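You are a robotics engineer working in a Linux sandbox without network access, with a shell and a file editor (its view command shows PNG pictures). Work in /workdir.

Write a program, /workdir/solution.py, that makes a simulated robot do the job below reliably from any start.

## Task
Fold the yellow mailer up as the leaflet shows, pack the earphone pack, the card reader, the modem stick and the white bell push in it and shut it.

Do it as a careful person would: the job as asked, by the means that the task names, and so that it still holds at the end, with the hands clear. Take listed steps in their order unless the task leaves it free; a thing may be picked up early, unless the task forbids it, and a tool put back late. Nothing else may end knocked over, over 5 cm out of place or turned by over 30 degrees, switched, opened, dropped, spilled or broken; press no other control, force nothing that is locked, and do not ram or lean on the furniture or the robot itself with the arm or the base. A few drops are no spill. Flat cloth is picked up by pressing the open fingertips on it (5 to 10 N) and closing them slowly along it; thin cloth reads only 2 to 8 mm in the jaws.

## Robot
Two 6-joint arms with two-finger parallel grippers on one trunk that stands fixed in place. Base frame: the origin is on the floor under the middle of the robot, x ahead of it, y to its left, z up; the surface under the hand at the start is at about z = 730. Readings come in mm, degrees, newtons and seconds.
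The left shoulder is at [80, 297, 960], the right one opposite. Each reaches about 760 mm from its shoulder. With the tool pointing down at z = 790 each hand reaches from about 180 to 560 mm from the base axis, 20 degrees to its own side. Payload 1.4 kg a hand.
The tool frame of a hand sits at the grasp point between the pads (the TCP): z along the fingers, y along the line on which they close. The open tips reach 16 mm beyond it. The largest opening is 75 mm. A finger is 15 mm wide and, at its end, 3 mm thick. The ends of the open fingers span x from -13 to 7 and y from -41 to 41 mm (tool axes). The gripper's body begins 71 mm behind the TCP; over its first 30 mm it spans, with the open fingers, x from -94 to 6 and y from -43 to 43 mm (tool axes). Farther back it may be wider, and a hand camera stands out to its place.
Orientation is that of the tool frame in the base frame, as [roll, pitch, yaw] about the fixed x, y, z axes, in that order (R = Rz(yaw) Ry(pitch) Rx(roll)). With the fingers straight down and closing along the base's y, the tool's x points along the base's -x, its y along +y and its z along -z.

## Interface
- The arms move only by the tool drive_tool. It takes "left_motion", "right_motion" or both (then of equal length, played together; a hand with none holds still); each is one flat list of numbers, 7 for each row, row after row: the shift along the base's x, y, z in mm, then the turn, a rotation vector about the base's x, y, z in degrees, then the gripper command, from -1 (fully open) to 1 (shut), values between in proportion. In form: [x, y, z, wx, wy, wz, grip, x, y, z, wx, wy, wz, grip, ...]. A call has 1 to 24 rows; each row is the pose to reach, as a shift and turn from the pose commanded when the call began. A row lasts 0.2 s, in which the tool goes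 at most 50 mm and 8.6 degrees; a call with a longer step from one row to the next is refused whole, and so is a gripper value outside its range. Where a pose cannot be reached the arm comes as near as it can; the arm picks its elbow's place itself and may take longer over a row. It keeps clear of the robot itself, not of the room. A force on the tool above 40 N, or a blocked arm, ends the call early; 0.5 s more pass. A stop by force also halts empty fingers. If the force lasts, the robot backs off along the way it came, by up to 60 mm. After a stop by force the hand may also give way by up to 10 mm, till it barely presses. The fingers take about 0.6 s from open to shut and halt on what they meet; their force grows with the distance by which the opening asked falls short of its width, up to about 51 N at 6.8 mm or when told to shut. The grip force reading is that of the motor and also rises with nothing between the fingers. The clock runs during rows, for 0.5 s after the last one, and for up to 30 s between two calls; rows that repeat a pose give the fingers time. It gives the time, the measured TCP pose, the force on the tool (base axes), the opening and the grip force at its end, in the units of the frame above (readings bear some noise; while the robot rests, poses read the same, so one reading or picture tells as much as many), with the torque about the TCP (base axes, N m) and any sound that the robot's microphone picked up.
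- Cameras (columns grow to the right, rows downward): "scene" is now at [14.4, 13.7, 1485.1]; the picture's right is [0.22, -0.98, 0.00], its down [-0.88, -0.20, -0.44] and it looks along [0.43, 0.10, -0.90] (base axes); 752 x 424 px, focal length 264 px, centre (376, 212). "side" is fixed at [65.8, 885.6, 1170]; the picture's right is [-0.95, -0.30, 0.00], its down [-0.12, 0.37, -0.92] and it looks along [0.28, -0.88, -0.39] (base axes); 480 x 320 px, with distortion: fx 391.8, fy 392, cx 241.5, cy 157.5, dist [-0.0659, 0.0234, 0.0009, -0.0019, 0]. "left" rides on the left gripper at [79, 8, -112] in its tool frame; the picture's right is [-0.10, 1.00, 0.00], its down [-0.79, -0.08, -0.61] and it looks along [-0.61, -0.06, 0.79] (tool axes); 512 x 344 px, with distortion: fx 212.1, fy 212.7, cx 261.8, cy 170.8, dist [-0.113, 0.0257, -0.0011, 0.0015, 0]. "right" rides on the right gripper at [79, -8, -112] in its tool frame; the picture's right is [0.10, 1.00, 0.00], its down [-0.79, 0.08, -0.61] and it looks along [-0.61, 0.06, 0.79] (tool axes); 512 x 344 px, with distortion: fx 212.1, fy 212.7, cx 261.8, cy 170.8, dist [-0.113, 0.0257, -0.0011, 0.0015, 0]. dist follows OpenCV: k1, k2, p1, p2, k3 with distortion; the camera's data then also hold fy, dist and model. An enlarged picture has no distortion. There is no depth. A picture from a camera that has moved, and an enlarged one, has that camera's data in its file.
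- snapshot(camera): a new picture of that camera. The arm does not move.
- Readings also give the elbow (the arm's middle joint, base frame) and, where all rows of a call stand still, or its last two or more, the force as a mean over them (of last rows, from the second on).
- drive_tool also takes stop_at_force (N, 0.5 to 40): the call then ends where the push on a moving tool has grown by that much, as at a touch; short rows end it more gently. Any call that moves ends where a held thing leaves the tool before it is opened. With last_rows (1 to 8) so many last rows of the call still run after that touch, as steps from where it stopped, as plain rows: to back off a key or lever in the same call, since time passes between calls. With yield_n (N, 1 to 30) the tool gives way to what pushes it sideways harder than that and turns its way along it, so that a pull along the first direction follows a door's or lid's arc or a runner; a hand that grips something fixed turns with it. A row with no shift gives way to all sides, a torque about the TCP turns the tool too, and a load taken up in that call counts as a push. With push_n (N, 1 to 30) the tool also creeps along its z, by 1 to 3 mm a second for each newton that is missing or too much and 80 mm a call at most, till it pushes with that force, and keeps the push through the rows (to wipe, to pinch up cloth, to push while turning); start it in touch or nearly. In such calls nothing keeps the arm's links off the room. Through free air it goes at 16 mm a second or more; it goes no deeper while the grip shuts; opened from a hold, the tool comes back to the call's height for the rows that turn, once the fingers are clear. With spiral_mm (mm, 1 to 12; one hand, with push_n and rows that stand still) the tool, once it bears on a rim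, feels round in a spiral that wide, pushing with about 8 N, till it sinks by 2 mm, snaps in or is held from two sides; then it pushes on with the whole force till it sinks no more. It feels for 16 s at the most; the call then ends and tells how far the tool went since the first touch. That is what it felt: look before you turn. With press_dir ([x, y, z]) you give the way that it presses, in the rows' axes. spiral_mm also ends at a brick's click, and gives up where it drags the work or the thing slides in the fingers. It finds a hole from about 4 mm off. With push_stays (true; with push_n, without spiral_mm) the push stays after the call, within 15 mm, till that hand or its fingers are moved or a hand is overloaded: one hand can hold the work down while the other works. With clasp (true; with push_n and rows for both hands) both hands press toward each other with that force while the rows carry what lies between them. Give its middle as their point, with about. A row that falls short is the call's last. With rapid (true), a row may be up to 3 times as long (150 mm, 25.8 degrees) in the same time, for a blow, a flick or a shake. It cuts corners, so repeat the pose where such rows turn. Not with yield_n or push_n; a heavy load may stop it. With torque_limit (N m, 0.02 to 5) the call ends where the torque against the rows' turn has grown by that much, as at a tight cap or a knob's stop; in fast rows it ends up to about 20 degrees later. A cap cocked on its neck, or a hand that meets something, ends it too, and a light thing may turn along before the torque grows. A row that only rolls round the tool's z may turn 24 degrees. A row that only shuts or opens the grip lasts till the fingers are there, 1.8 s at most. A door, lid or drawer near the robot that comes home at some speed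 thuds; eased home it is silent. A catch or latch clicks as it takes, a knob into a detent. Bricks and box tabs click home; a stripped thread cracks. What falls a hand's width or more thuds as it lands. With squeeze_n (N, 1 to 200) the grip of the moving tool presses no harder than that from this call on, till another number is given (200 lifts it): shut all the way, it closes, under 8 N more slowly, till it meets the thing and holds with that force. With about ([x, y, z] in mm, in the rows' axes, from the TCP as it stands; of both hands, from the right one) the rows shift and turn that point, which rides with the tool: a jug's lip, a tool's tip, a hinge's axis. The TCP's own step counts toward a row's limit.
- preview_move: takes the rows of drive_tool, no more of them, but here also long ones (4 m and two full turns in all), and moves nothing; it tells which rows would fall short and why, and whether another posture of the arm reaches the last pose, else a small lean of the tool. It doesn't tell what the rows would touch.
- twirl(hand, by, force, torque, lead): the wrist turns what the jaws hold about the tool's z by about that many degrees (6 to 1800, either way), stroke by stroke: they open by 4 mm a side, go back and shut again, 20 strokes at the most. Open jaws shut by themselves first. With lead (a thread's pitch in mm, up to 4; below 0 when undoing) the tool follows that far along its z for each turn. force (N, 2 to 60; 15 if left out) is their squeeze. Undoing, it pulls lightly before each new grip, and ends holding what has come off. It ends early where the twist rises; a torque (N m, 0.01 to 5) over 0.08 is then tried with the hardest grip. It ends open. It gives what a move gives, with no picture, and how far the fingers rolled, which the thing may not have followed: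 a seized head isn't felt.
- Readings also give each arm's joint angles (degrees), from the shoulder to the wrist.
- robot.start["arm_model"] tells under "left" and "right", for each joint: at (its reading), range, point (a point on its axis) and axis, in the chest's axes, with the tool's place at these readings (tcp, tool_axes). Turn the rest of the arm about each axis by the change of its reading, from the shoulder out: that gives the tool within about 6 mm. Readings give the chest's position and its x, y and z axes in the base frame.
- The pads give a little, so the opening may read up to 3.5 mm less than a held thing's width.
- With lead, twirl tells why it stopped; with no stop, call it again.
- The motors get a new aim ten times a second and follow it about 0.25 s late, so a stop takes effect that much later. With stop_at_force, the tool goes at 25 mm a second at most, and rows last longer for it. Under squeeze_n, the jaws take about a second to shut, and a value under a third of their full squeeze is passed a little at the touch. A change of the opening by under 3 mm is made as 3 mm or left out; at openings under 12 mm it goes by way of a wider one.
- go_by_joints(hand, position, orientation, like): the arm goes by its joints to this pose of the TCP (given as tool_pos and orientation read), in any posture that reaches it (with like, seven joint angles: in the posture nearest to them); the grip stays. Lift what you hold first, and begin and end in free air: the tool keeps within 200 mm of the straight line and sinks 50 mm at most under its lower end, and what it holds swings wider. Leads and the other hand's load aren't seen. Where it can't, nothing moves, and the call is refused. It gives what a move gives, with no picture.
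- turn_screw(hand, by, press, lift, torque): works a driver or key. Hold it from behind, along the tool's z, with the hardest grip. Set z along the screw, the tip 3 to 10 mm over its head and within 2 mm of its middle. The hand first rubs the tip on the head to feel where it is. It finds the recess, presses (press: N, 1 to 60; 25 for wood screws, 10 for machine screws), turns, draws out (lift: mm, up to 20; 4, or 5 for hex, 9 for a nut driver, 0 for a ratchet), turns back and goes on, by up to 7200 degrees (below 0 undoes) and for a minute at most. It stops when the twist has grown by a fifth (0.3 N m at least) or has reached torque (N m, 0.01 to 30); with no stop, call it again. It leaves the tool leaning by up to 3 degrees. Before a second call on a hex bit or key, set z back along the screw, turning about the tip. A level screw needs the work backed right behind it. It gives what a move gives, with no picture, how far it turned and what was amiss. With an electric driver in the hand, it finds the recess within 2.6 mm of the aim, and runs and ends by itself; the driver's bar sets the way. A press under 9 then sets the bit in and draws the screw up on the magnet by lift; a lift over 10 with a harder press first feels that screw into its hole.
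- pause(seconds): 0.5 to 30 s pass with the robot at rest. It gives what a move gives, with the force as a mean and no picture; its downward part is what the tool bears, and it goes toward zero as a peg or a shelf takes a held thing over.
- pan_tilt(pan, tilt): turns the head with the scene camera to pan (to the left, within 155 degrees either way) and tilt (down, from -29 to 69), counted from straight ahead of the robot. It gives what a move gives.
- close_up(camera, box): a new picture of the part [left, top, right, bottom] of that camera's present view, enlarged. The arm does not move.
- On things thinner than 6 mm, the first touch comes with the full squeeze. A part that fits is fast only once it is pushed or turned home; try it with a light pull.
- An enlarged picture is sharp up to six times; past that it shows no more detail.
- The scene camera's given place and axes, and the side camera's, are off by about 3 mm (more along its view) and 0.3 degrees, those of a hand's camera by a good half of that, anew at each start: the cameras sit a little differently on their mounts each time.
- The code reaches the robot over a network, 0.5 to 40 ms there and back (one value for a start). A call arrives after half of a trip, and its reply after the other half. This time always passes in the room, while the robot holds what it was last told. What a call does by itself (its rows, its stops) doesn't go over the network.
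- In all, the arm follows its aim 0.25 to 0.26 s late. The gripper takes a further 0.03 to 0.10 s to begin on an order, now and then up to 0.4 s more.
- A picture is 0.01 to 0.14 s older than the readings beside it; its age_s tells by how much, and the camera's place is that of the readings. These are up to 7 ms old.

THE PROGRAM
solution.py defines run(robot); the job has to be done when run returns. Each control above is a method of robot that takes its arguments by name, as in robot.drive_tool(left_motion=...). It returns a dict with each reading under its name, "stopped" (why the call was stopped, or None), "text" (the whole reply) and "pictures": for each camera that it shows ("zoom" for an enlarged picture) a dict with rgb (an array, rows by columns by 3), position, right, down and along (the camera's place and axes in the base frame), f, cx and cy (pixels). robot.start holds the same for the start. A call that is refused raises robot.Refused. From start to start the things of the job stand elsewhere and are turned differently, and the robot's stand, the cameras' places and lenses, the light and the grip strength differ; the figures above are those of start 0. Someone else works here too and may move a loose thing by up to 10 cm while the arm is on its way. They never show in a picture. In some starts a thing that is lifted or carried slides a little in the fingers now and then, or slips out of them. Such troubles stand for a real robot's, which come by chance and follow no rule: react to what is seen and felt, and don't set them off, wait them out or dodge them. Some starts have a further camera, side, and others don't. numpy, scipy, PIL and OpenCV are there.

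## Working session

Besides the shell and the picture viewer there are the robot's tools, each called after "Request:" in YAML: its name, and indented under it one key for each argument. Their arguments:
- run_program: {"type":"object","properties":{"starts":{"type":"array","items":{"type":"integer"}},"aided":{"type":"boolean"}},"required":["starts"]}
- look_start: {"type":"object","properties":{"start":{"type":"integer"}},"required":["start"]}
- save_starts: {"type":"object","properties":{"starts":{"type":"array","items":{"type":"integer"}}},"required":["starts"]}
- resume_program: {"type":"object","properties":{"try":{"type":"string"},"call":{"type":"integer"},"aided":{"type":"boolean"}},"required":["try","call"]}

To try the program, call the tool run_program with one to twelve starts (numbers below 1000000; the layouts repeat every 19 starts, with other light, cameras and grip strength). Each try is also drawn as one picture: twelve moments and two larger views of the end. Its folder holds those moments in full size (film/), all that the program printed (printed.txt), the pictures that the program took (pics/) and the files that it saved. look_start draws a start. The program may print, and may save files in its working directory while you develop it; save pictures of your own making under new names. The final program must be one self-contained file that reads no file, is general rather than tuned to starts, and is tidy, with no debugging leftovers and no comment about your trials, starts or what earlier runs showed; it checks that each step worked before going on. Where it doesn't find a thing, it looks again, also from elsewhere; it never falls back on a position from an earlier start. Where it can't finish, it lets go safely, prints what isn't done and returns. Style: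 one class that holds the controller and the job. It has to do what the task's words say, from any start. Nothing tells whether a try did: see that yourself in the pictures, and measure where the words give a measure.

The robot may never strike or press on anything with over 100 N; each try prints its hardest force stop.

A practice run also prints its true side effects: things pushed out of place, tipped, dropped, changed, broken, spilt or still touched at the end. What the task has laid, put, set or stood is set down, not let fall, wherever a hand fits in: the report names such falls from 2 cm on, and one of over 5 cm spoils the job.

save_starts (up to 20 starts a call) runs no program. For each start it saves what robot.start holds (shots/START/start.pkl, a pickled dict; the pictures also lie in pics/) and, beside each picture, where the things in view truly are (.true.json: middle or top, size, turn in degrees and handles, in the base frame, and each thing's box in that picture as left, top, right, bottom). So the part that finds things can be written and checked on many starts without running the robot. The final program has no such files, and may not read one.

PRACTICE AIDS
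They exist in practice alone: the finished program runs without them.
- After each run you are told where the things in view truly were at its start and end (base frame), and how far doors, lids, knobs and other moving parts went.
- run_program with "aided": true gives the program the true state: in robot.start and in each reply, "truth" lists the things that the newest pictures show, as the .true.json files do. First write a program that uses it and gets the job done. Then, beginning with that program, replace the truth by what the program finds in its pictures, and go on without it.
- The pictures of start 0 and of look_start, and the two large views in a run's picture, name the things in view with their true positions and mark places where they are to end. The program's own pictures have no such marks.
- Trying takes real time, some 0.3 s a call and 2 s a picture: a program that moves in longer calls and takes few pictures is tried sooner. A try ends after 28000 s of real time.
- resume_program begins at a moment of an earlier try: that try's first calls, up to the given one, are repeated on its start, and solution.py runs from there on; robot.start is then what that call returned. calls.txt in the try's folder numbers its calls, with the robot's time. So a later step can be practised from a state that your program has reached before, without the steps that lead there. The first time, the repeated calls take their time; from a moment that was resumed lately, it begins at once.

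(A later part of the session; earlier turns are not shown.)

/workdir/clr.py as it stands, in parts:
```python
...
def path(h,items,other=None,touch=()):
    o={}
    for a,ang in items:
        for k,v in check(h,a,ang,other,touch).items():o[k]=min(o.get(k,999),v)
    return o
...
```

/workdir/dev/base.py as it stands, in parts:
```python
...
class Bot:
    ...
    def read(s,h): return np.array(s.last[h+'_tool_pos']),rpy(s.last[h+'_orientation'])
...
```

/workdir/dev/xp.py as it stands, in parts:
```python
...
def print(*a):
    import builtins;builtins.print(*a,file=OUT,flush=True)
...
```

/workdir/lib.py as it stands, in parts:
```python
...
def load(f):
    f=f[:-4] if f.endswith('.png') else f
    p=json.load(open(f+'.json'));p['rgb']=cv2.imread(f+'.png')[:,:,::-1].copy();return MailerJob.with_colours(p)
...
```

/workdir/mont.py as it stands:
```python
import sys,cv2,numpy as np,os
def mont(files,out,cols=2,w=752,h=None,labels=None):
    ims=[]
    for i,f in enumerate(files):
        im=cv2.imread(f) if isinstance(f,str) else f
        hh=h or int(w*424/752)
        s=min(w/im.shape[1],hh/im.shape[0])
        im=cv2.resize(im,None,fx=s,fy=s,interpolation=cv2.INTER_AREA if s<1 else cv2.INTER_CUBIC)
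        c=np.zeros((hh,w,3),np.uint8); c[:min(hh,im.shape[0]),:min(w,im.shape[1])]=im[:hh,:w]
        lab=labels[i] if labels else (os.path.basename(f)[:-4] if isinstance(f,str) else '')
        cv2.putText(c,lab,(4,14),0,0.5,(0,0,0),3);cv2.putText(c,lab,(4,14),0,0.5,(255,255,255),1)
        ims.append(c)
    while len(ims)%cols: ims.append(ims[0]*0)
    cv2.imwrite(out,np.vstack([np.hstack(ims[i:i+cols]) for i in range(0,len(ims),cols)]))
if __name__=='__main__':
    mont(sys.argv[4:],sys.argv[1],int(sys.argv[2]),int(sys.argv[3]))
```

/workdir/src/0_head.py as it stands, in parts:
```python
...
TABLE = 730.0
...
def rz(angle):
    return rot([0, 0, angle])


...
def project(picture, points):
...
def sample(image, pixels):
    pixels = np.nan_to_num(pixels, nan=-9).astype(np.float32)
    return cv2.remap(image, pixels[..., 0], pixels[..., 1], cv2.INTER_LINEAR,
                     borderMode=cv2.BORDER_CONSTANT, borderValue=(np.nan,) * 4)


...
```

```bash
cd /workdir && cat src/6_pack.py src/7_shut.py src/8_run.py; cat dev/h.py dev/s1.py
```

```text
    # ------------------------------------------------------------------ finding the four things

    def plan_view(self, name, around=None):
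        """A camera's view from above: which cells are hidden, and which show bare table, the mailer or a thing's colour."""
        picture = self.enlarged(corners_of(around._replace(yaw=0, size=(260, 400, 0)))) if around else self.trued(name)
        seen, camera = self.from_above(picture, 'smooth', *PLAN, PLAN_HEIGHT) + 4, picture['position']
        far = np.hypot(PLAN[0][:, None] - camera[0], PLAN[1] - camera[1]) > 200 + camera[2] - TABLE
        hidden = np.uint8(far | np.isnan(seen[..., 0]))
        if name == 'scene':
            cv2.fillConvexPoly(hidden, on_plan(camera, OWN_BODY), 1, shift=4)
            for hand in HANDS:
                at, turn, points, _ = chain(hand, self.read_joints(hand))
                parts = [np.vstack([end + LINK @ turn.T for end in points[i:i + 2]]) for i in (1, 2, 3)] + [at + GRIPPER @ turn.T]
                for part in parts:
                    cv2.fillConvexPoly(hidden, on_plan(camera, part), 1, shift=4)
        seen[hidden > 0] = np.nan
        red, green, blue = np.moveaxis(seen, 2, 0)
        red, green, blue = colours = np.moveaxis(seen / np.median(seen[(blue > 1.06 * red) & (green > 45)], 0), 2, 0)
        table = (np.abs(red / blue - 1) < 0.15) & (green > 0.55) & (green < 1.6)
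        lit, share = (cv2.GaussianBlur(np.float32(np.where(table, layer, 0)), (0, 0), 10) + 0.01 for layer in (green, 1))
        red, green, blue = colours * share / lit
        mailer = (blue < 0.55 * green) & (red < 2.1 * green) & (green > 0.45)
        return {'camera': camera, 'hidden': cv2.dilate(hidden, np.ones((3, 3))) > 0, 'mailer': mailer,
                'bare': (green > 0.68) & (green < 1.3) & (red > 0.8 * blue) & (red < 1.25 * blue),
                'pale': np.nan_to_num(np.clip((red - 1) / 0.35, 0, 1)) * (blue > 0.7 * green),
                'earphone pack': (red < 0.82 * green) & (blue > 0.55 * green) & (green > 0.25),
                'card reader': red > 2.1 * green,
                'modem stick': np.maximum(red, green) < 0.57,
                'white bell push': (green > 1.28) & (blue > 1.1)}

    @staticmethod
    def spot(plan, name, least=0.5):
        """The patch of a thing's colour that has its outline, lying flat or on its side; None if there is none."""
        size, half, found = THINGS[name].size, 32, []
        closed = cv2.morphologyEx(plan[name].astype(np.uint8), cv2.MORPH_CLOSE, np.ones((5, 5)))
        cv2.drawContours(closed, cv2.findContours(closed, cv2.RETR_EXTERNAL, cv2.CHAIN_APPROX_SIMPLE)[0], -1, 1, -1)
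        for outline in cv2.findContours(cv2.morphologyEx(closed, cv2.MORPH_OPEN, np.ones((3, 3))), cv2.RETR_LIST, cv2.CHAIN_APPROX_NONE)[0]:
            hull = cv2.convexHull(outline)
            if not 0.35 < cv2.contourArea(hull) * CELL ** 2 / size[0] / size[1] < 2.2 or plan['hidden'][outline[..., 1], outline[..., 0]].any():
                continue
            middle = np.clip((hull.min(0) + hull.max(0))[0] // 2, half + 8, np.array(closed.shape[::-1]) - half - 9)
            window = tuple(slice(at - half - 8, at + half + 9) for at in middle[::-1])
            patch = cv2.fillConvexPoly(np.zeros_like(closed), hull, 1)[window]
            around = cv2.dilate(patch, np.ones((27, 27))) > cv2.dilate(patch, np.ones((7, 7)))
            alone = np.mean((plan['bare'] | plan['mailer'])[window][around & ~plan['hidden'][window]])
            seen = np.float32(np.maximum(1 - 0.7 * cv2.distanceTransform(1 - patch, cv2.DIST_L2, 5), 1.3 * plan['pale'][window] - 1))
            x, y = PLAN[0][middle[1]], PLAN[1][middle[0]]
            for yaw, (lying, odds) in itertools.product(range(0, 180, 3), ((size, 1), ((size[0], size[2], size[1]), 0.85))):
                corners = corners_of(Sighting(0, x, y, yaw, lying))
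                lit = corners[1::2] if name == 'white bell push' else corners
                shape = np.zeros((2 * half + 1,) * 2, np.float32)
                cv2.fillConvexPoly(shape, on_plan(plan['camera'], lit) - np.int32(16 * (middle - half)), 1, shift=4)
                template = 2 * shape - cv2.dilate(shape, np.ones((9, 9)))
                _, match, _, (column, row) = cv2.minMaxLoc(cv2.matchTemplate(seen, template, cv2.TM_CCORR))
                score = odds * np.sqrt(alone) * match / np.abs(template).sum()
                found.append(Sighting(score, x + (row - 8) * CELL, y + (column - 8) * CELL, yaw, lying))
        return max((thing for thing in found if thing.score > least), default=None)

    def sightings(self, plan):
        """The things that a view shows. What lies within a better sighting is only a mark on that thing."""
        seen = {name: thing for name in THINGS if (thing := self.spot(plan, name))}
        return {name: thing for name, thing in seen.items()
                if not any(other.score > thing.score + 0.1 and np.hypot(other.x - thing.x, other.y - thing.y) < 34 for other in seen.values())}

    def find(self, name):
        """Look for a thing where it was last, then all over the table from the head and, place after place, from the hands.

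        Only a thing that was put into the box may be out of sight.
        """
        last = self.things.get(name)
        for lookout in (None, ((300, 430, 150), (-90, 0, -20)), ((540, 400, 170), (-90, 0, -20)), ((310, 230, 170), (-60, 0, 0))):
            if lookout:
                self.move({hand: self.aim(hand, *lookout, FULL, pose=np.zeros(3)) for hand in HANDS}, speed=2, wait=1)
            for view in [('scene', last)] * bool(last and not lookout) + [('scene',), (LEFT,), (RIGHT,)]:
                seen = self.sightings(self.plan_view(*view))
                self.things.update(seen)
                if name in seen:
                    if lookout:
                        self.park(*HANDS)
                    return seen[name]
        self.park(*HANDS)
        if name not in self.laid_in:
            raise Unfinished(f'the {name} was not found')
        return last

    # ------------------------------------------------------------------ moving and packing them

    def in_box(self, thing):
        """A thing's corners in the mailer's frame."""
        return (corners_of(thing) - [self.pose[0], self.pose[1], TABLE]) @ rz(self.pose[2])

    def boxed(self, thing):
        return self.side_stands(LEFT) and np.all(np.abs(self.in_box(thing).mean(0)[:2]) < (60, 90))

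    def obstacles(self, name):
        """Points on the mailer, on the other things, on the robot's front and where the leaflet may stand."""
        points = [corners_of(thing._replace(size=thing.size * np.array([part, 1, 1])))
                  for other, thing in self.things.items() if other != name for part in (1, 0.35)]
        for panel, (turn, shift) in panel_frames(self.pose, self.angles).items():
            edge = rim(PANELS[panel].outline, 12)[:, :2]
            points.append(np.vstack([edge, (edge + edge.mean(0)) / 2]) @ turn[:, :2].T + shift)
        for y in range(-440, 441, 20):
            points.append([(170, y, 800), (170, y, 840), (170, y, 880)]
                          + [(self.room + 25 + height / 5, y, TABLE + height) for height in range(10, 250, 30)])
        points = np.vstack(points)
        return points[points[:, 2] > TABLE + 2 * CARD]

    def grip_on(self, hand, thing, angles, opening):
        point = thing.x, thing.y * SIDE[hand], 3 + CARD * self.boxed(thing)
        return self.standing_on(self.aim(hand, point, angles, opening, pose=np.zeros(3)))

    def reaches(self, hand, aim):
        tip = np.array([-1, aim.shift, 16])
        joints = inverse(hand, aim.point, aim.rotation, tip, JOINT_HOME)
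        at, turn = chain(hand, joints)[:2]
        spare = np.minimum(joints - JOINT_LOW, JOINT_HIGH - joints).min()
        if np.linalg.norm(at + turn @ tip - aim.point) + np.linalg.norm(rotvec(turn @ aim.rotation.T)) > 1 or spare < 2:
            return False
        error, (place, rotation) = arm_errors(hand, joints) @ self.arm[hand], self.ordered[hand]
        row = [*(at - error[:3] - 4 * X - place), *rotvec(rot(-error[3:]) @ turn @ rotation.T), 1 - 2 * aim.opening / FULL]
        return 'fall short' not in self.call('preview_move', **{hand + '_motion': [float(value) for value in row]})['text']

    def best_grip(self, hand, name):
        """The hand's angles and opening for a grip across a thing that is in reach and clear of all else."""
        thing, points, grips = self.things[name], self.obstacles(name), []
        for turn, skew, tilt, lean, play in itertools.product((0, 180), (0, 20, -20), (0, 14, -14), (12, 0, 27, -12, -24, 42), (30, 12)):
            angles = (SIDE[hand] * thing.yaw + turn + skew + 175) % 360 - 175, tilt, lean
            opening = min(THINGS[name].size[1] + play + 0.4 * abs(skew), FULL)
            cramped = max(0, 15 - clearance(self.grip_on(hand, thing, angles, opening), points))
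            awkward = abs(angles[0] + 45) / 100 + abs(skew) / 9 + abs(tilt) / 4 + abs(lean - THINGS[name].lean) / 13
            grips.append((cramped + awkward - play / 8, angles, opening))
        for _, angles, opening in sorted(grips):
            aim = self.grip_on(hand, thing, angles, opening)
            if angles[0] < 125 and self.reaches(hand, aim) and self.reaches(hand, self.backed_off(aim, 70)):
                return angles, opening
        raise Unfinished(f'the {name} is out of reach')

    def beside_mailer(self, hand, yaw, opening):
        return self.aim(hand, (370, 330, 130), (yaw, 0, 10), opening, pose=np.zeros(3))

    def holds_thing(self, hand):
        return self.aims[hand].opening == 0 and self.now[hand + '_opening'] > 10

    def come_over(self, hand, name):
        """Come over a thing and see from there where it is now. Returns the hand's angles and opening for the grip."""
        yaw = 0
        for _ in range(4):
            planned, (angles, opening) = self.things[name], self.best_grip(hand, name)
            over = self.backed_off(self.grip_on(hand, planned, angles, opening), 70)
            self.move({hand: [self.beside_mailer(hand, (yaw + angles[0]) / 2, opening), self.backed_off(over, 45)]}, speed=2)
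            self.move({hand: over}, wait=1)
            thing = planned if self.boxed(planned) else self.spot(self.plan_view(hand), name, 0.35)
            self.note('seen', name, planned, thing, angles, opening)
            if not thing:
                break
            self.things[name], turn = thing, (thing.yaw - planned.yaw + 90) % 180 - 90
            yaw = angles[0] + SIDE[hand] * turn
            if np.hypot(thing.x - planned.x, thing.y - planned.y) < 22 and abs(turn) < 20:
                return (yaw, *angles[1:]), opening
        raise Unfinished(f'the {name} is not under the hand')

    def take(self, hand, name):
        angles, opening = self.come_over(hand, name)
        thing = self.things[name]
        wide, shut = (self.grip_on(hand, thing, angles, width) for width in (opening, thing.size[1]))
        self.move({hand: self.backed_off(wide, thing.size[2] + 12)})
        self.settle(hand, within=2)
        force = self.aims[hand].force
        self.move({hand: wide._replace(force=force)}, speed=0.4)
        self.move({hand: shut._replace(opening=0, force=force)}, wait=7, squeeze_n=12)
        self.st(hand, 'gripped')
        if not self.holds_thing(hand):
            raise Unfinished(f'the fingers closed beside the {name}')
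        return angles

    def set_down(self, hand, way, over, down):
        """Lift the held thing, carry it over its place, lower it until it lies there and let go."""
        self.carrying, width = True, self.now[hand + '_opening']
        for path, speed in (([self.backed_off(self.aims[hand], max(100 - self.tip(hand)[2], 5))], 1),
                            ([way, over], 1.5), ([self.backed_off(down, 26)], 0.8)):
            self.move({hand: [aim._replace(opening=0) for aim in path]}, speed=speed)
            if self.now[hand + '_opening'] < width - 4:
                self.carrying = False
                raise Unfinished('it has slipped in the fingers')
        self.settle(hand, within=2)
        self.move({hand: down._replace(opening=0, force=self.aims[hand].force - Z)}, speed=0.3, wait=1)
        self.st(hand, 'put', -1)
        self.carrying = False
        width = self.now[hand + '_opening']
        free = self.aims[hand]._replace(opening=width + 10, shift=np.sign(down.shift) * (width / 2 + 3))
        self.move({hand: free}, wait=4)
        self.move({hand: [self.backed_off(free, 25)._replace(force=free.force), over._replace(opening=free.opening)]}, squeeze_n=200)
        self.move({hand: way._replace(opening=FULL)}, speed=2)

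    def transfer(self, name, pose, place, tilt):
        """Pick a thing up and set it down crosswise, with the foot of its near side at a place in the frame of a pose."""
        hand = LEFT if self.things[name].y > 0 else RIGHT
        yaw, _, lean = self.take(hand, name)
        taken, way = self.aims[hand], self.beside_mailer(hand, (yaw - 90) / 2, 0)
        point = np.multiply(place, [1, SIDE[hand], 1]) + np.clip(self.tip(hand)[2], 3, 9) * Z
        lean = np.clip(lean, THINGS[name].lean - 3, THINGS[name].lean + 6) if point[1] > -30 else THINGS[name].lean
        down = self.aim(hand, point, (-90, tilt, lean), self.now[hand + '_opening'], -1, pose=pose)
        try:
            self.set_down(hand, way, self.backed_off(down, 108), down)
        except Unfinished:
            for _ in range(2):
                if self.holds_thing(hand):
                    with contextlib.suppress(Unfinished):
                        self.set_down(hand, way, self.backed_off(taken, 100), taken)
            raise
        x, y, _ = down.point + rz(pose[2]) @ X * self.things[name].size[1] / 2
        self.things[name] = self.things[name]._replace(x=x, y=y, yaw=pose[2] + 90)

    def clear_table(self):
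        """Set aside the things that lie where the blank or the hands will have to go."""
        def off_zone(x, y):
            return -cv2.pointPolygonTest(zone, (float(x), float(y)), True)

        def set_aside():
            thing, bare = self.things[name], cv2.blur(np.float32(self.plan_view('scene')['bare']), (50, 40))
            spots = [(np.hypot(x - thing.x, y - thing.y) + 1500 * (1 - bare[np.searchsorted(PLAN[0], x), np.searchsorted(PLAN[1], y)])
                      + sum(10 * max(0, 125 - np.hypot(x - other.x, y - other.y)) for other in self.things.values() if other != thing), x, y)
                     for x in range(300, 561, 20) for y in np.sign(thing.y) * np.arange(240, 461, 20) if off_zone(x, y) > 68]
            if not spots:
                raise Unfinished('there is no free place on the table')
            self.transfer(name, (*min(spots)[1:], 0), (-thing.size[1] / 2, 0, 0), 0)

        edge = blank_rim(20)[:, :2]
        swept = [edge @ rz(yaw)[:2, :2].T + (x, y) for x, y, yaw in (self.pose, self.lay_out_pose(), self.swing_pose())]
        zone = cv2.convexHull(np.float32(np.vstack(swept + [WORK_POSE[:2] + [(x, y) for x in (-50, 100) for y in (-280, 280)]])))
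        for name in THINGS:
            self.find(name)
        for name in sorted(THINGS, key=lambda name: -abs(self.things[name].y)):
            self.until(lambda: off_zone(*self.find(name)[1:3]) > 45, set_aside, f'setting the {name} aside', 4)

    def pack_thing(self, name):
        def step():
            self.place_box(SHUTTING_POSE)
            self.transfer(name, self.pose, (*thing.place, CARD), thing.tilt - max(self.angles['lid'], 4))
            self.laid_in.add(name)

        def packed():
            if not self.boxed(self.find(name)):
                self.laid_in.discard(name)
            self.note('packed', name)
            return name in self.laid_in

        thing = THINGS[name]
        try:
            self.until(packed, step, f'packing the {name}', 5)
        except Unfinished:
            if not self.boxed(self.find(name)):
                raise
            self.laid_in.add(name)

    def pack(self):
        """Pack the things one by one, and see at the end that each is still in."""
        for name in 2 * list(THINGS):
            self.pack_thing(name)

    # ------------------------------------------------------------------ the lid

    def hold_box(self, hand):
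        holding = self.aim(hand, (-61.5, 45, 39), (-90, 0, 42))
        self.pinch(hand, holding)
        self.move({hand: holding._replace(force=-12 * Z)}, speed=0.5)

    def fold_wing(self, hand):
        """Fold a wing in. The lid leans forward under the push, and the crease with it."""
        self.hold_box(OTHER[hand])
        self.angles[f'{hand} wing'] = 96
        self.crease(hand, wing_fold(max(self.angles['lid'] + 2, 8), 54),
                    [(-35, 44, -90, 0, 60), (45, 44, -90, 0, 60), (90, 37, -75, 0, 60), (125, 36, -58, 0, 60), (179, 40, -35, 0, 65)], 4)
        self.unpinch(OTHER[hand])

    def fold_flap(self):
        """Bend the tuck flap over in a pinch as far as the wrist goes, and on from there with the upper finger."""
        def pinched(angle, push):
            return self.aim(LEFT, on_flap(fold, angle, 35, -CARD / 2)[0], (-90, -lid - angle, 35), force=(push / 6, 0, -push))

        def pushed(angle, opening, push):
            tilt = np.interp(angle, [100, 130], [-82, -65])
            return self.aim(LEFT, on_flap(fold, angle, 36)[0], (-90, tilt, 35), opening, 1, (push / 8, 0, -push))

        lid, flap = self.angles['lid'], self.angles['flap']
        fold = flap_fold(lid, 22)
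        self.hold_box(RIGHT)
        self.pinch(LEFT, pinched(flap, 0))
        self.angles['flap'] = 68
        self.move({LEFT: [pinched(angle, 4 + angle / 20) for angle in np.linspace(flap, 82 - lid, 4)]}, speed=0.6)
        self.st(LEFT, 'bent')
        for key in [(90, 0, 9), (100, 13, 8), (112, 20, 7.5)] + [(120, 26, push) for push in np.arange(7, 13, 0.6)]:
            self.move({LEFT: pushed(*key)}, speed=0.5, wait=2)
            self.st(LEFT, 'over %.1f' % key[2], 1)
            if self.tip(LEFT, 1)[2] < 173:
                break
        self.call('pause', seconds=5)
        if self.tip(LEFT, 1)[2] > 150:
            path = [pushed(angle, 34, push) for angle, push in ((115, 6), (95, 3), (75, 0), (55, 0))]
        else:
            path = [self.aim(LEFT, (-35, 45, height), (-90, -65, 35), 26) for height in (self.tip(LEFT)[2], 190)]
        self.move({LEFT: path}, speed=0.6)
        self.move({LEFT: [self.backed_off(self.aims[LEFT], 45), self.aim(LEFT, (-20, 120, 240), (-90, 0, 40), FULL)]})
        self.unpinch(RIGHT)

    def astride(self, lid, flap, down, force=(0, 0, 0), play=0):
        """The jaws over the flap's crease: one fingertip on the flap, the other this far down the lid."""
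        far, near = on_flap(lid_fold(45), lid, 119 - down)[0], on_flap(flap_fold(lid, 45), flap, 42)[0]
        ahead, _, up = far - near
        middle = (near + far) / 2 + 5.6 * np.cross(unit(far - near), Y)
        return self.aim(LEFT, middle, (-90, np.degrees(np.arctan2(-up, ahead)), 60), np.hypot(ahead, up) + play, force=force)

    def on_lid(self, lid, tilt, lean, opening, push):
        aim = self.standing_on(self.aim(LEFT, on_flap(lid_fold(45), lid, 87)[0], (-90, tilt, lean)))
        return aim._replace(opening=opening, shift=opening / 2, force=-push * Z)

    def tuck(self):
        """Squeeze the flap under, bring the lid down until the flap is behind the front wall, and press the lid home."""
        lid, flap = self.angles['lid'], self.angles['flap']
        aim = self.astride(lid, flap, 25, play=20)
        self.move({LEFT: self.raised(self.backed_off(aim, 70), 40)}, speed=2)
        self.move({LEFT: [self.backed_off(aim, 30), aim]})
        self.angles.update(lid=90, flap=90)
        for key in ((lid, flap + 5, 25, (0, 0, -3)), (lid + 3, 95, 28, (-0.5, 0, -5)), (lid + 6, 115, 32, (-1.4, 0, -5)),
                    (25, 115, 32, (0, 0, -5)), (42, 115, 32, (1, 0, -4.5)), (56, 116, 32, (1, 0, -4)), (67, 116, 32, (1, 0, -4))):
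            if key[0] >= lid:
                self.move({LEFT: self.astride(*key)}, speed=0.5, wait=2)
                self.st(LEFT, 'roll%d' % key[0])
        self.st(LEFT, 'tucked')
        for key in ((74, -18, 52, 54, 3.5), (82, 0, 45, 58, 5), (90, 10, 40, 58, 8), (90, 10, 40, 58, 14)):
            self.move({LEFT: self.on_lid(*key)}, speed=0.4, wait=2)
        self.st(LEFT, 'shut', 1)
        self.let_go(LEFT)

    def shut(self):
        self.place_box(SHUTTING_POSE)
        for hand in HANDS:
            self.until(lambda: self.angles[f'{hand} wing'] > 87, lambda: self.fold_wing(hand), f'folding the {hand} wing', 4)
        self.mark('wings')
        self.until(lambda: self.angles['flap'] > 58, self.fold_flap, 'folding the tuck flap')
        self.mark('flap')
        self.until(lambda: self.angles['lid'] > 84, self.tuck, 'tucking in the lid')

    # ------------------------------------------------------------------ the job

    def prepare(self):
        self.adrift.update(HANDS)
        self.park(*HANDS)
        self.survey()
        self.calibrate()
        self.park(*HANDS)

    def steps(self):
        return [('finding the mailer', self.prepare), ('making room', self.clear_table),
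                ('the front and back walls', self.raise_walls), ('the ears', self.turn_in_ears),
                ('the side walls', self.raise_sides), ('packing', self.pack), ('shutting the lid', self.shut)]

    def run(self):
        steps = self.steps()
        try:
            while steps:
                steps[0][1]()
                del steps[0]
        except Unfinished as trouble:
            with contextlib.suppress(Unfinished):
                self.clear_hands()
            print(f'Stopped: {trouble}. Not done: {", ".join(name for name, _ in steps)}.')
        else:
            print('The mailer is folded, packed and shut.')


def run(robot):
    MailerJob(robot).run()

# ======================= dev harness =======================
ab=lambda k:''.join(w[0] for w in k.split()[:-1])+k.split()[-1][:2]
import os,pickle,builtins,time,traceback,base64
np.set_printoptions(precision=1,suppress=True,linewidth=200)
RESUME=None
class Dev(MailerJob):
    KEEP=('pose','angles','scene_error','arm','aims','ordered','joints','slack')
    MORE=('off','A','adrift','clicks','room','laid_in','TT')
    def __init__(s,robot):
        s.out=open('out.txt','w');s.pics={};s.TT={};s.n=0;s.log=[];s.marks={};s.T=robot.start.get('truth');s.t0=time.time()
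        super().__init__(robot)
        if RESUME:
            d=pickle.loads(base64.b64decode(RESUME));s.n=d.pop('n');d['aims']={h:Aim(*a) for h,a in d['aims'].items()};d['things']={h:Sighting(*a) for h,a in d.get('things',{}).items()};s.__dict__.update(d)
            s.ignored=cv2.imdecode(np.frombuffer(d['ign'],np.uint8),0) if d.get('ign') else np.zeros((424,752),np.uint8)
            s.scene=s.with_colours({**d['scene'],'rgb':np.zeros((424,752,3),np.uint8)})
    def p(s,*a): builtins.print(s.n,*a,file=s.out,flush=True)
    def keep(s,pic,tag):
        f='p%03d%s'%(s.n,tag);cv2.imwrite(f+'.jpg',pic['rgb'][:,:,::-1],[cv2.IMWRITE_JPEG_QUALITY,98,cv2.IMWRITE_JPEG_SAMPLING_FACTOR,cv2.IMWRITE_JPEG_SAMPLING_FACTOR_444])
        s.pics[f]={k:v for k,v in pic.items() if np.ndim(v)<2}|{'jpg':open(f+'.jpg','rb').read()};os.remove(f+'.jpg');return f
    def sg(s,n,g):
        if not g:return 'None'
        t=s.TT.get(n);return '%.2f(%d,%d,%d)%s'%(g.score,g.x,g.y,g.yaw,'S'*(g.size!=THINGS[n].size))+('e(%d,%d,%d)'%(g.x-t['centre'][0],g.y-t['centre'][1],(g.yaw-t['yaw']+90)%180-90) if t else '')
    def note(s,*a):
        if a[0]=='look':
            s.log[-1]['pic']=s.keep(a[1],'look');M,A=s.truth()
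            e=' '.join('%s=%.0f/%.0f'%(ab(k),s.angles[k],A[k]) for k in sorted(s.fresh) if abs(s.angles[k]-A[k])>5 and not(k[-3:]in('top','ner') and A[k]>78))
            d=s.pose-[*M['centre'][:2],M['yaw']+90] if M else 0
            s.p('look',np.round(d).astype(int),'d%.2f'%a[2] if a[2]>.18 else '',s.tru(),'!!'+e if e else '')
        elif a[0]=='seen':s.p('seen',a[1][0],s.sg(a[1],a[2]),s.sg(a[1],a[3]),np.round(a[4]),a[5])
        elif a[0]=='packed':
            g=s.things[a[1]];c=s.in_box(g)
            if s.boxed(g) and len(s.laid_in)<4 or a[1][0]=='e' and s.boxed(g):s.p('packed',a[1][0],s.sg(a[1],g),np.round([c[:,0].min(),c[:,0].max(),c[:,1].min(),c[:,1].max()]))
        else:s.log.append(dict(n=s.n,kind='note',a=a))
    def trued(s,c):
        p=super().trued(c);s.log[-1]['pic']=s.keep(p,c);return p
    def plan_view(s,c,around=None):
        s.close=around;r=super().plan_view(c,around);s.close=None;return r
    def enlarged(s,pts):
        p=super().enlarged(pts)
        if getattr(s,'close',0):s.log[-1]['pic']=s.keep(p,'close')
        return p
    def state(s):
        d={k:pickle.loads(pickle.dumps(getattr(s,k))) for k in s.KEEP+getattr(s,'MORE',()) if k!='aims' and hasattr(s,k)}
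        d['aims']={h:tuple(a) for h,a in s.aims.items()};d['things']={h:tuple(a) for h,a in s.things.items()};d['n']=s.n;d['ign']=s.ignored is not None and cv2.imencode('.png',s.ignored)[1].tobytes()
        d['scene']=s.scene and {k:v for k,v in s.scene.items() if np.ndim(v)<2};return d
    def mark(s,name): s.marks[name]=s.state();s.p('==',name,'t=%.0f'%s.now['clock'],s.tru())
    def call(s,control,**a):
        r=super().call(control,**a);s.n+=1
        if r.get('truth'):s.T=r['truth'];s.truth()
        s.log.append(dict(n=s.n,kind=control,camera=a.get('camera'),now={k:v for k,v in s.now.items() if k not in('pictures','text','truth','arm_model')},truth=r.get('truth'),pose=s.pose.copy(),angles=dict(s.angles),scene_error=s.scene_error.copy(),arm=dict(s.arm)))
        bad=[r[k] for k in r if 'out of reach' in k]
        if r.get('stopped') or bad:
            s.p('STOP',str(r['stopped'])[:85],str(bad)[:130])
        if r.get('heard'):s.p('HEARD',r['heard'])
        return r
    def truth(s):
        A=s.__dict__.setdefault('A',{});M=None;s.fresh=set()
        for t in s.T or []:
            if t['name']=='yellow mailer':M=t
            elif t['name'] in THINGS:s.TT[t['name']]=t
            elif 'now' in t:k=t['name'][14:].replace('wall top','top').replace(' wall','').replace('lid wing','wing').replace('tuck ','');A[k]=t['now'];s.fresh.add(k)
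        return M,A
    def tru(s):
        M,A=s.truth()
        o=f"M{[int(c) for c in M['centre']]},{M['yaw']+90:.0f},t{M.get('tilt',0):.0f} " if M else ''
        return o+' '.join(''.join(w[0] for w in k.split()[:-1])+k.split()[-1][:2]+'=%.0f'%v for k,v in sorted(A.items()) if abs(v)>.7 and k in s.fresh and not any(w in k for w in getattr(s,'mute',())))
    def st(s,h,tag='',f=0):
        if getattr(s,'peek',0):s.snapshot(h)
        s.p(tag,h[0],s.tip(h,f),'F',(rz(-s.pose[2])@s.now[h+'_contact_force']*[1,SIDE[h],1]).round().astype(int),'o%.0f'%s.now[h+'_opening'],s.tru())
    def cheat(s):
        s.over((60,0,50),330);M,A=s.truth()
        if not hasattr(s,'off'):s.off=s.pose-[*M['centre'][:2],M['yaw']+90]
        if M:s.pose=np.array([*M['centre'][:2],M['yaw']+90])+s.off
        s.angles.update(A);s.fresh=set(A);s.p('look',s.pose,s.tru())
    def W(s,pt): return rz(s.pose[2])@np.array(pt,float)+[*s.pose[:2],TABLE]
    def over(s,pt=(30,0,50),w=260): return s.enlarged(s.W(pt)+np.array([[0,w,0],[0,-w,0]]))
    def sidecam(s,pt=(0,0,60),w=200):
        if not hasattr(s,'sc'):s.sc=s.snapshot('side')
        c=project(s.sc,s.W(pt));a=w*s.sc['f']/((s.W(pt)-s.sc['position'])@s.sc['along']);h=np.array([a,a*2/3]);c=np.clip(c,h,[480,320]-h)
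        s.call('close_up',camera='side',box=np.r_[c-h,c+h].round().astype(int).tolist())
    def save(s): pickle.dump(dict(log=s.log,marks=s.marks,pics=s.pics),open('log.pkl','wb'))
def run(robot):
    s=Dev(robot);globals()['print']=s.p
    try:
        if getattr(s,'loose',0):
            for h in HANDS:s.take_reading(h);s.rest_exactly(h)
        experiment(s)
    except Unfinished as e: s.p('UNFINISHED',e)
    except Exception: s.p(traceback.format_exc()[-900:])
    s.p('end t=%.0f real=%.0f'%(s.now['clock'],time.time()-s.t0));s.save()
def tipcam(s,h,f,w=22):
    if not hasattr(s,'hc'):s.hc={}
    if h not in s.hc:s.hc[h]=(s.snapshot(h),s.read_tool(h))
    pic,(p,R)=s.hc[h];c=project(pic,p+R@[0,SIDE[h]*f*s.now[h+'_opening']/2,14])
    s.call('close_up',camera=h,box=np.r_[c-[w*1.5,w],c+[w*1.5,w]].round().astype(int).tolist())

def job(s,first=0,last=9):
    for i,(name,step) in list(enumerate(s.steps()))[first:last+1]:
        step();s.mark('s%d'%i)
def preview(s,h,aims):
    keep=(s.joints[h].copy(),s.slack[h].copy());p,R=s.ordered[h];rows=[]
    for a in aims:
        at,to=s.order(h,a);rows+=[float(v) for v in(*(at-p),*rotvec(to@R.T),1-2*a.opening/FULL)]
    s.joints[h],s.slack[h]=keep
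    return s.robot.preview_move(**{h+'_motion':rows})['text']
def experiment(s):
    job(s)
```

```bash
cd /workdir && cat runs/070_start54/out.txt; ls runs/070_start54 runs/070_start54/pics; cat runs/070_start54/calls.txt | cut -c1-200; cat lib.py pv.py
```

```text
9 UNFINISHED the mailer was not found
9 end t=7 real=9
runs/070_start54:
calls.txt
film
film.png
log.pkl
out.txt
pics
printed.txt
solution.py

runs/070_start54/pics:
000_left.json
000_left.png
000_right.json
000_right.png
000_scene.json
000_scene.png
000_side.json
000_side.png
005_scene.json
005_scene.png
007_scene.json
007_scene.png
009_scene.json
009_scene.png
1 1.8 s drive_tool
2 2.5 s go_by_joints
3 3.2 s go_by_joints
4 4.3 s pan_tilt
5 4.4 s snapshot
6 5.7 s pan_tilt
7 5.7 s snapshot
8 7.2 s pan_tilt
9 7.2 s snapshot
import glob,os,sys,json,pickle
exec(''.join(open(f).read() for f in sorted(glob.glob('/workdir/src/*.py'))))
np.set_printoptions(precision=1,suppress=True,linewidth=200)
from mont import mont
def load(f):
    f=f[:-4] if f.endswith('.png') else f
    p=json.load(open(f+'.json'));p['rgb']=cv2.imread(f+'.png')[:,:,::-1].copy();return MailerJob.with_colours(p)
def rundir(k): return sorted(glob.glob('/workdir/runs/*'))[-1] if k=='-' else glob.glob('/workdir/runs/'+k+'*')[0]
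def runlog(k):
    d=rundir(k);L=pickle.load(open(d+'/log.pkl','rb'))['log']
    fs=[f for f in sorted(glob.glob(d+'/pics/*.png')) if not os.path.basename(f).startswith('000')]
    fs.sort(key=lambda f:int(os.path.basename(f).split('_')[0]))
    for e,f in zip([e for e in L if e['kind'] in('snapshot','close_up')],fs):e['file']=f
    return L
class Fake:
    def __init__(s,k=6): s.start=pickle.load(open(f'/workdir/shots/{k}/start.pkl','rb'))
def ownpic(run,name):
    d=pickle.load(open(rundir(run)+'/log.pkl','rb'))['pics'];p=dict(d[[k for k in d if name in k][0]])
    p['rgb']=cv2.imdecode(np.frombuffer(p.pop('jpg'),np.uint8),1)[:,:,::-1].copy();return MailerJob.with_colours(p)
import sys,glob,os
from mont import mont
d=sorted(glob.glob('/workdir/runs/*'))[-1] if sys.argv[1]=='-' else glob.glob('/workdir/runs/'+sys.argv[1]+'*')[0]
fs=[f for f in sorted(glob.glob(d+'/pics/*.png')) if not os.path.basename(f).startswith('000')]
if len(sys.argv)>4: fs=eval('fs['+sys.argv[4]+']') if ':' in sys.argv[4] else [fs[int(i)] for i in sys.argv[4].split(',')]
w=int(sys.argv[3]);mont(fs,'/workdir/v/a.png',int(sys.argv[2]),w,int(w*.64));print(d,len(fs))
```

View /workdir/runs/070_start54/pics/005_scene.png

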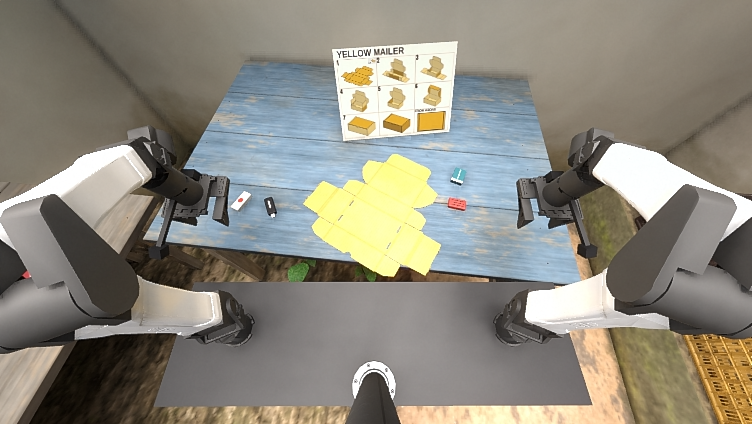

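```bash
cd /workdir && ls shots; cat > /tmp/a.py <<'E'
import sys;sys.path.insert(0,'/workdir')
from lib import *
p=load('/workdir/runs/070_start54/pics/005_scene.png')
for uv in [(370,230),(370,180),(300,240),(550,250)]:
    print(p['rgb'][uv[1],uv[0]],p['chroma'][uv[1],uv[0]])
E
python3 /tmp/a.py
```

```text
0
1
10
11
12
13
14
15
16
17
18
2
3
4
5
6
7
8
9
[255 255 173] 0.34881902
[252 250 140] 0.47960106
[167 184 197] -0.111158
[165 192 213] -0.17137554
```

Request:
save_starts:
  starts: [100,101,102,103,104,105,106,107,108,109,110,111,112,113,114,115,116,117,118,119]

```text
shots/100: start.pkl, pics/000_scene.true.json, pics/000_right.true.json, pics/000_left.true.json, pics/000_side.true.json
shots/101: start.pkl, pics/000_scene.true.json, pics/000_right.true.json, pics/000_left.true.json, pics/000_side.true.json
shots/102: start.pkl, pics/000_scene.true.json, pics/000_right.true.json, pics/000_left.true.json, pics/000_side.true.json
shots/103: start.pkl, pics/000_scene.true.json, pics/000_right.true.json, pics/000_left.true.json, pics/000_side.true.json
shots/104: start.pkl, pics/000_scene.true.json, pics/000_right.true.json, pics/000_left.true.json, pics/000_side.true.json
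shots/105: start.pkl, pics/000_scene.true.json, pics/000_right.true.json, pics/000_left.true.json, pics/000_side.true.json
shots/106: start.pkl, pics/000_scene.true.json, pics/000_right.true.json, pics/000_left.true.json, pics/000_side.true.json
shots/107: start.pkl, pics/000_scene.true.json, pics/000_right.true.json, pics/000_left.true.json, pics/000_side.true.json
shots/108: start.pkl, pics/000_scene.true.json, pics/000_right.true.json, pics/000_left.true.json, pics/000_side.true.json
shots/109: start.pkl, pics/000_scene.true.json, pics/000_right.true.json, pics/000_left.true.json, pics/000_side.true.json
shots/110: start.pkl, pics/000_scene.true.json, pics/000_right.true.json, pics/000_left.true.json, pics/000_side.true.json
shots/111: start.pkl, pics/000_scene.true.json, pics/000_right.true.json, pics/000_left.true.json, pics/000_side.true.json
shots/112: start.pkl, pics/000_scene.true.json, pics/000_right.true.json, pics/000_left.true.json, pics/000_side.true.json
shots/113: start.pkl, pics/000_scene.true.json, pics/000_right.true.json, pics/000_left.true.json, pics/000_side.true.json
shots/114: start.pkl, pics/000_scene.true.json, pics/000_right.true.json, pics/000_left.true.json, pics/000_side.true.json
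shots/115: start.pkl, pics/000_scene.true.json, pics/000_right.true.json, pics/000_left.true.json, pics/000_side.true.json
shots/116: start.pkl, pics/000_scene.true.json, pics/000_right.true.json, pics/000_left.true.json, pics/000_side.true.json
shots/117: start.pkl, pics/000_scene.true.json, pics/000_right.true.json, pics/000_left.true.json, pics/000_side.true.json
shots/118: start.pkl, pics/000_scene.true.json, pics/000_right.true.json, pics/000_left.true.json, pics/000_side.true.json
shots/119: start.pkl, pics/000_scene.true.json, pics/000_right.true.json, pics/000_left.true.json, pics/000_side.true.json
```

Request:
save_starts:
  starts: [120,121,122,123,124,125,126,127,128,129,130,131,132,133,134,135,136,137,138,139]

```text
shots/120: start.pkl, pics/000_scene.true.json, pics/000_right.true.json, pics/000_left.true.json, pics/000_side.true.json
shots/121: start.pkl, pics/000_scene.true.json, pics/000_right.true.json, pics/000_left.true.json, pics/000_side.true.json
shots/122: start.pkl, pics/000_scene.true.json, pics/000_right.true.json, pics/000_left.true.json, pics/000_side.true.json
shots/123: start.pkl, pics/000_scene.true.json, pics/000_right.true.json, pics/000_left.true.json, pics/000_side.true.json
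shots/124: start.pkl, pics/000_scene.true.json, pics/000_right.true.json, pics/000_left.true.json, pics/000_side.true.json
shots/125: start.pkl, pics/000_scene.true.json, pics/000_right.true.json, pics/000_left.true.json, pics/000_side.true.json
shots/126: start.pkl, pics/000_scene.true.json, pics/000_right.true.json, pics/000_left.true.json, pics/000_side.true.json
shots/127: start.pkl, pics/000_scene.true.json, pics/000_right.true.json, pics/000_left.true.json, pics/000_side.true.json
shots/128: start.pkl, pics/000_scene.true.json, pics/000_right.true.json, pics/000_left.true.json, pics/000_side.true.json
shots/129: start.pkl, pics/000_scene.true.json, pics/000_right.true.json, pics/000_left.true.json, pics/000_side.true.json
shots/130: start.pkl, pics/000_scene.true.json, pics/000_right.true.json, pics/000_left.true.json, pics/000_side.true.json
shots/131: start.pkl, pics/000_scene.true.json, pics/000_right.true.json, pics/000_left.true.json, pics/000_side.true.json
shots/132: start.pkl, pics/000_scene.true.json, pics/000_right.true.json, pics/000_left.true.json, pics/000_side.true.json
shots/133: start.pkl, pics/000_scene.true.json, pics/000_right.true.json, pics/000_left.true.json, pics/000_side.true.json
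shots/134: start.pkl, pics/000_scene.true.json, pics/000_right.true.json, pics/000_left.true.json, pics/000_side.true.json
shots/135: start.pkl, pics/000_scene.true.json, pics/000_right.true.json, pics/000_left.true.json, pics/000_side.true.json
shots/136: start.pkl, pics/000_scene.true.json, pics/000_right.true.json, pics/000_left.true.json, pics/000_side.true.json
shots/137: start.pkl, pics/000_scene.true.json, pics/000_right.true.json, pics/000_left.true.json, pics/000_side.true.json
shots/138: start.pkl, pics/000_scene.true.json, pics/000_right.true.json, pics/000_left.true.json, pics/000_side.true.json
shots/139: start.pkl, pics/000_scene.true.json, pics/000_right.true.json, pics/000_left.true.json, pics/000_side.true.json
```

Request:
save_starts:
  starts: [140,141,142,143,144,145,146,147,148,149,150,151,152,153,154,155,156,157,158,54]

```text
shots/140: start.pkl, pics/000_scene.true.json, pics/000_right.true.json, pics/000_left.true.json, pics/000_side.true.json
shots/141: start.pkl, pics/000_scene.true.json, pics/000_right.true.json, pics/000_left.true.json, pics/000_side.true.json
shots/142: start.pkl, pics/000_scene.true.json, pics/000_right.true.json, pics/000_left.true.json, pics/000_side.true.json
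shots/143: start.pkl, pics/000_scene.true.json, pics/000_right.true.json, pics/000_left.true.json, pics/000_side.true.json
shots/144: start.pkl, pics/000_scene.true.json, pics/000_right.true.json, pics/000_left.true.json, pics/000_side.true.json
shots/145: start.pkl, pics/000_scene.true.json, pics/000_right.true.json, pics/000_left.true.json, pics/000_side.true.json
shots/146: start.pkl, pics/000_scene.true.json, pics/000_right.true.json, pics/000_left.true.json, pics/000_side.true.json
shots/147: start.pkl, pics/000_scene.true.json, pics/000_right.true.json, pics/000_left.true.json, pics/000_side.true.json
shots/148: start.pkl, pics/000_scene.true.json, pics/000_right.true.json, pics/000_left.true.json, pics/000_side.true.json
shots/149: start.pkl, pics/000_scene.true.json, pics/000_right.true.json, pics/000_left.true.json, pics/000_side.true.json
shots/150: start.pkl, pics/000_scene.true.json, pics/000_right.true.json, pics/000_left.true.json, pics/000_side.true.json
shots/151: start.pkl, pics/000_scene.true.json, pics/000_right.true.json, pics/000_left.true.json, pics/000_side.true.json
shots/152: start.pkl, pics/000_scene.true.json, pics/000_right.true.json, pics/000_left.true.json, pics/000_side.true.json
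shots/153: start.pkl, pics/000_scene.true.json, pics/000_right.true.json, pics/000_left.true.json, pics/000_side.true.json
shots/154: start.pkl, pics/000_scene.true.json, pics/000_right.true.json, pics/000_left.true.json, pics/000_side.true.json
shots/155: start.pkl, pics/000_scene.true.json, pics/000_right.true.json, pics/000_left.true.json, pics/000_side.true.json
shots/156: start.pkl, pics/000_scene.true.json, pics/000_right.true.json, pics/000_left.true.json, pics/000_side.true.json
shots/157: start.pkl, pics/000_scene.true.json, pics/000_right.true.json, pics/000_left.true.json, pics/000_side.true.json
shots/158: start.pkl, pics/000_scene.true.json, pics/000_right.true.json, pics/000_left.true.json, pics/000_side.true.json
shots/54: start.pkl, pics/000_scene.true.json, pics/000_right.true.json, pics/000_left.true.json, pics/000_side.true.json
```

```bash
cd /workdir && cat shots/100/pics/000_scene.true.json | head -c 900; echo; cat tp.py | head -40
```

```text
{"time_s": 0.0, "things": [{"name": "yellow mailer", "centre": [239.0, -113.0, 731.0], "size": [196.0, 123.0, 3.0], "yaw": -128.0, "tilt": 0, "foot_top_z": [730.0, 733.0], "box": [347, 210, 450, 274]}, {"name": "earphone pack", "centre": [518.0, -387.0, 738.0], "size": [60.0, 40.0, 17.0], "yaw": 145.0, "tilt": 0, "foot_top_z": [730.0, 747.0], "box": [465, 117, 487, 142]}, {"name": "yellow mailer inside", "top": [242.0, -115.0, 733.0], "size": [152.0, 96.0], "yaw": -128.0}, {"name": "card reader", "centre": [185.0, -451.0, 738.0], "size": [58.0, 36.0, 16.0], "yaw": 27.0, "tilt": 0, "foot_top_z": [730.0, 746.0], "box": [535, 229, 555, 242]}, {"name": "modem stick", "centre": [391.0, 305.0, 738.0], "size": [78.0, 28.0, 16.0], "yaw": -120.0, "tilt": 0, "foot_top_z": [730.0, 746.0], "box": [190, 213, 225, 232]},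 {"name": "white bell push", "centre": [287.0, 239.0, 739.0], "size": [70.0, 30.0,
exec(open('/workdir/lib.py').read())
# in-box / all plan pictures of the runs, against the truth
import collections
class O(MailerJob):
    def trued(s,c):return s.pic
def items(run):
    D=pickle.load(open(run+'/log.pkl','rb'));TT={}
    for e in D['log']:
        for t in e.get('truth') or []:
            if t['name'] in THINGS:TT[t['name']]=t
        if 'pic' in e and 'look' not in e['pic']:
            p=dict(D['pics'][e['pic']]);p['rgb']=cv2.imdecode(np.frombuffer(p.pop('jpg'),np.uint8),1)[:,:,::-1].copy()
            yield e,MailerJob.with_colours(p),dict(TT)
def one(run):
    s=O(Fake());out=[]
    for e,p,TT in items(run):
        s.now=e['now'];s.pic=p;s.pose=e['pose'];s.angles=e['angles'];e['camera']=e['camera'] or 'scene';plan=s.plan_view(e['camera'])
        seen=s.sightings(plan) if hasattr(s,'sightings') else {n:s.spot(plan,n) for n in THINGS}
        for n in THINGS:
            t=TT.get(n);g=seen.get(n)
            if not t or e['camera'] in HANDS and not g and np.linalg.norm(np.array(t['centre'])-s.read_tool(e['camera'])[0])>110:continue
            b=s.boxed(Sighting(0,*t['centre'][:2],0,THINGS[n].size))
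            out.append((run[14:].replace("_start","."),e['n'],'close' if 'close' in e['pic'] else e['camera'],n,b,g and (g.score,g.x-t['centre'][0],g.y-t['centre'][1],(g.yaw-t['yaw']+90)%180-90,g.size!=THINGS[n].size)))
    return out
if __name__=='__main__':
    from multiprocessing import Pool
    R=sum(Pool(6).map(one,[d for k in sys.argv[1:] for d in sorted(glob.glob('/workdir/runs/'+k+'*'))]),[])
    for n in THINGS:
        for cam in('scene','close','hand'):
            for b in(0,1):
                r=[x for x in R if x[3]==n and x[2] in(HANDS if cam=='hand' else[cam]) and x[4]==b];g=np.array([x[5] for x in r if x[5]],float).reshape(-1,5)
                bad=(np.hypot(g[:,1],g[:,2])>12)|(g[:,4]>0)|(abs(g[:,3])>12)
                if len(g):print(n[:5],cam,'box' if b else 'table',len(g),'/',len(r),'score',np.round(np.percentile(g[~bad,0],[0,50])*100) if (~bad).any() else '','err',g[~bad,1:4].mean(0),g[~bad,1:4].std(0),'bad',bad.sum(),[(x[0],x[1],int(100*x[5][0]),int(x[5][3])) for x,bb in zip([x for x in r if x[5]],bad) if bb][:2])
```

```bash
cd /workdir && cat > col.py <<'E'
exec(open('/workdir/lib.py').read())
rows=[]
for d in sorted(glob.glob('shots/*'),key=lambda d:int(d[6:])):
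    T=json.load(open(d+'/pics/000_scene.true.json'))['things'];M=[t for t in T if t['name']=='yellow mailer']
    if not M:continue
    M=M[0];pose=np.array([*M['centre'][:2],M['yaw']+90])
    r=[int(d[6:])]
    for c in('scene','left','right'):
        p=load(d+'/pics/000_%s.png'%c)
        pts=np.array([(x,y,3) for x in range(-110,290,8) for y in range(-80,81,8)]+[(x,y,3) for x in range(-50,51,8) for y in range(-220,221,8)])@rz(pose[2]).T+[*pose[:2],TABLE]
        v=sample(p['smooth'],project(p,pts)[None])[0];ch=sample(p['chroma'],project(p,pts)[None])[0];ok=ch>0.12
        tb=np.array([(x,y,0) for x in range(450,600,8) for y in range(-400,401,8)])+[0,0,TABLE];tc=sample(p['chroma'],project(p,tb)[None])[0];tv=sample(p['smooth'],project(p,tb)[None])[0];tk=(tc<0.02)&(tv[:,2]>tv[:,0]*1.05)
        r.append((np.percentile(ch[ok],[10,50,90]) if ok.sum()>30 else np.full(3,np.nan),np.median(v[ok],0) if ok.sum()>30 else np.full(3,np.nan),np.median(tc[tk]),np.median(tv[tk],0)))
    rows.append(r)
np.set_printoptions(precision=2)
for k,c in enumerate(('scene','left','right')):
    R=sorted([r for r in rows if np.isfinite(r[k+1][0][0])],key=lambda r:r[k+1][0][0]);print(c,len(R))
    for r in R[:9 if k==0 else 5]+R[len(R)//2:len(R)//2+1]+R[-2:]:print(r[0],r[k+1][0],r[k+1][1].round(),'table %.2f'%r[k+1][2],r[k+1][3].round())
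    print('darkest',[(r[0],r[k+1][1].round()) for r in sorted(R,key=lambda r:r[k+1][1][0])[:3]],'table chroma',np.nanpercentile([r[k+1][2] for r in R],[0,10,50,90,100]))
E
python3 -W ignore col.py
```

```text
scene 79
54 [0.52 0.63 0.71] [254. 236. 109.] table -0.16 [167. 193. 213.]
12 [0.53 0.58 0.63] [243. 235. 116.] table -0.13 [151. 169. 181.]
127 [0.57 0.64 0.78] [251. 230. 106.] table -0.12 [147. 165. 176.]
116 [0.58 0.63 0.73] [218. 203.  94.] table -0.15 [128. 147. 160.]
125 [0.61 0.69 0.85] [246. 219.  94.] table -0.11 [141. 159. 167.]
107 [0.61 0.66 0.74] [254. 245. 108.] table -0.15 [155. 176. 192.]
120 [0.61 0.8  0.84] [254. 238.  82.] table -0.19 [142. 172. 199.]
129 [0.63 0.66 0.71] [222. 201.  90.] table -0.25 [119. 144. 167.]
108 [0.63 0.9  0.93] [230. 180.  54.] table -0.13 [115. 133. 147.]
10 [0.79 0.83 0.86] [204. 172.  58.] table -0.16 [69. 74. 82.]
114 [0.89 0.93 0.96] [204. 156.  44.] table -0.16 [ 95. 111. 122.]
110 [0.89 0.93 0.96] [233. 180.  52.] table -0.13 [111. 127. 135.]
darkest [(5, array([181., 157.,  53.], dtype=float32)), (100, array([182., 146.,  46.], dtype=float32)), (3, array([183., 147.,  42.], dtype=float32))] table chroma [-0.29 -0.23 -0.17 -0.12 -0.08]
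left 79
146 [0.24 0.71 0.78] [249. 220.  89.] table -0.11 [135. 156. 164.]
137 [0.29 0.91 0.95] [249. 188.  56.] table -0.12 [131. 146. 157.]
54 [0.4  0.59 0.7 ] [254. 252. 119.] table -0.15 [182. 209. 226.]
132 [0.47 0.58 0.72] [255. 247. 122.] table -0.20 [158. 182. 204.]
127 [0.51 0.65 0.8 ] [254. 237. 105.] table -0.08 [154. 171. 175.]
131 [0.74 0.85 0.9 ] [254. 219.  72.] table -0.16 [140. 160. 174.]
157 [0.92 0.97 1.  ] [199. 151.  38.] table -0.08 [107. 121. 124.]
7 [0.93 0.97 1.  ] [187. 143.  35.] table -0.10 [ 94. 108. 111.]
darkest [(7, array([187., 143.,  35.], dtype=float32)), (124, array([195., 175.,  61.], dtype=float32)), (157, array([199., 151.,  38.], dtype=float32))] table chroma [-0.34 -0.24 -0.18 -0.12 -0.08]
right 79
108 [0.18 0.91 0.95] [222. 172.  49.] table -0.11 [101. 117. 124.]
12 [0.21 0.59 0.65] [228. 215. 104.] table -0.12 [144. 162. 174.]
116 [0.27 0.63 0.76] [254. 249. 111.] table -0.09 [163. 183. 189.]
54 [0.46 0.61 0.69] [249. 236. 113.] table -0.17 [164. 191. 212.]
137 [0.51 0.94 0.98] [243. 179.  50.] table -0.09 [127. 138. 146.]
156 [0.77 0.93 0.97] [253. 193.  55.] table -0.10 [126. 144. 148.]
157 [0.9  0.95 0.98] [207. 161.  42.] table -0.15 [113. 135. 145.]
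7 [0.91 0.95 0.98] [214. 167.  44.] table -0.13 [106. 124. 130.]
darkest [(103, array([167., 131.,  34.], dtype=float32)), (106, array([176., 157.,  47.], dtype=float32)), (123, array([177., 140.,  50.], dtype=float32))] table chroma [-0.27 -0.24 -0.18 -0.12 -0.09]
```

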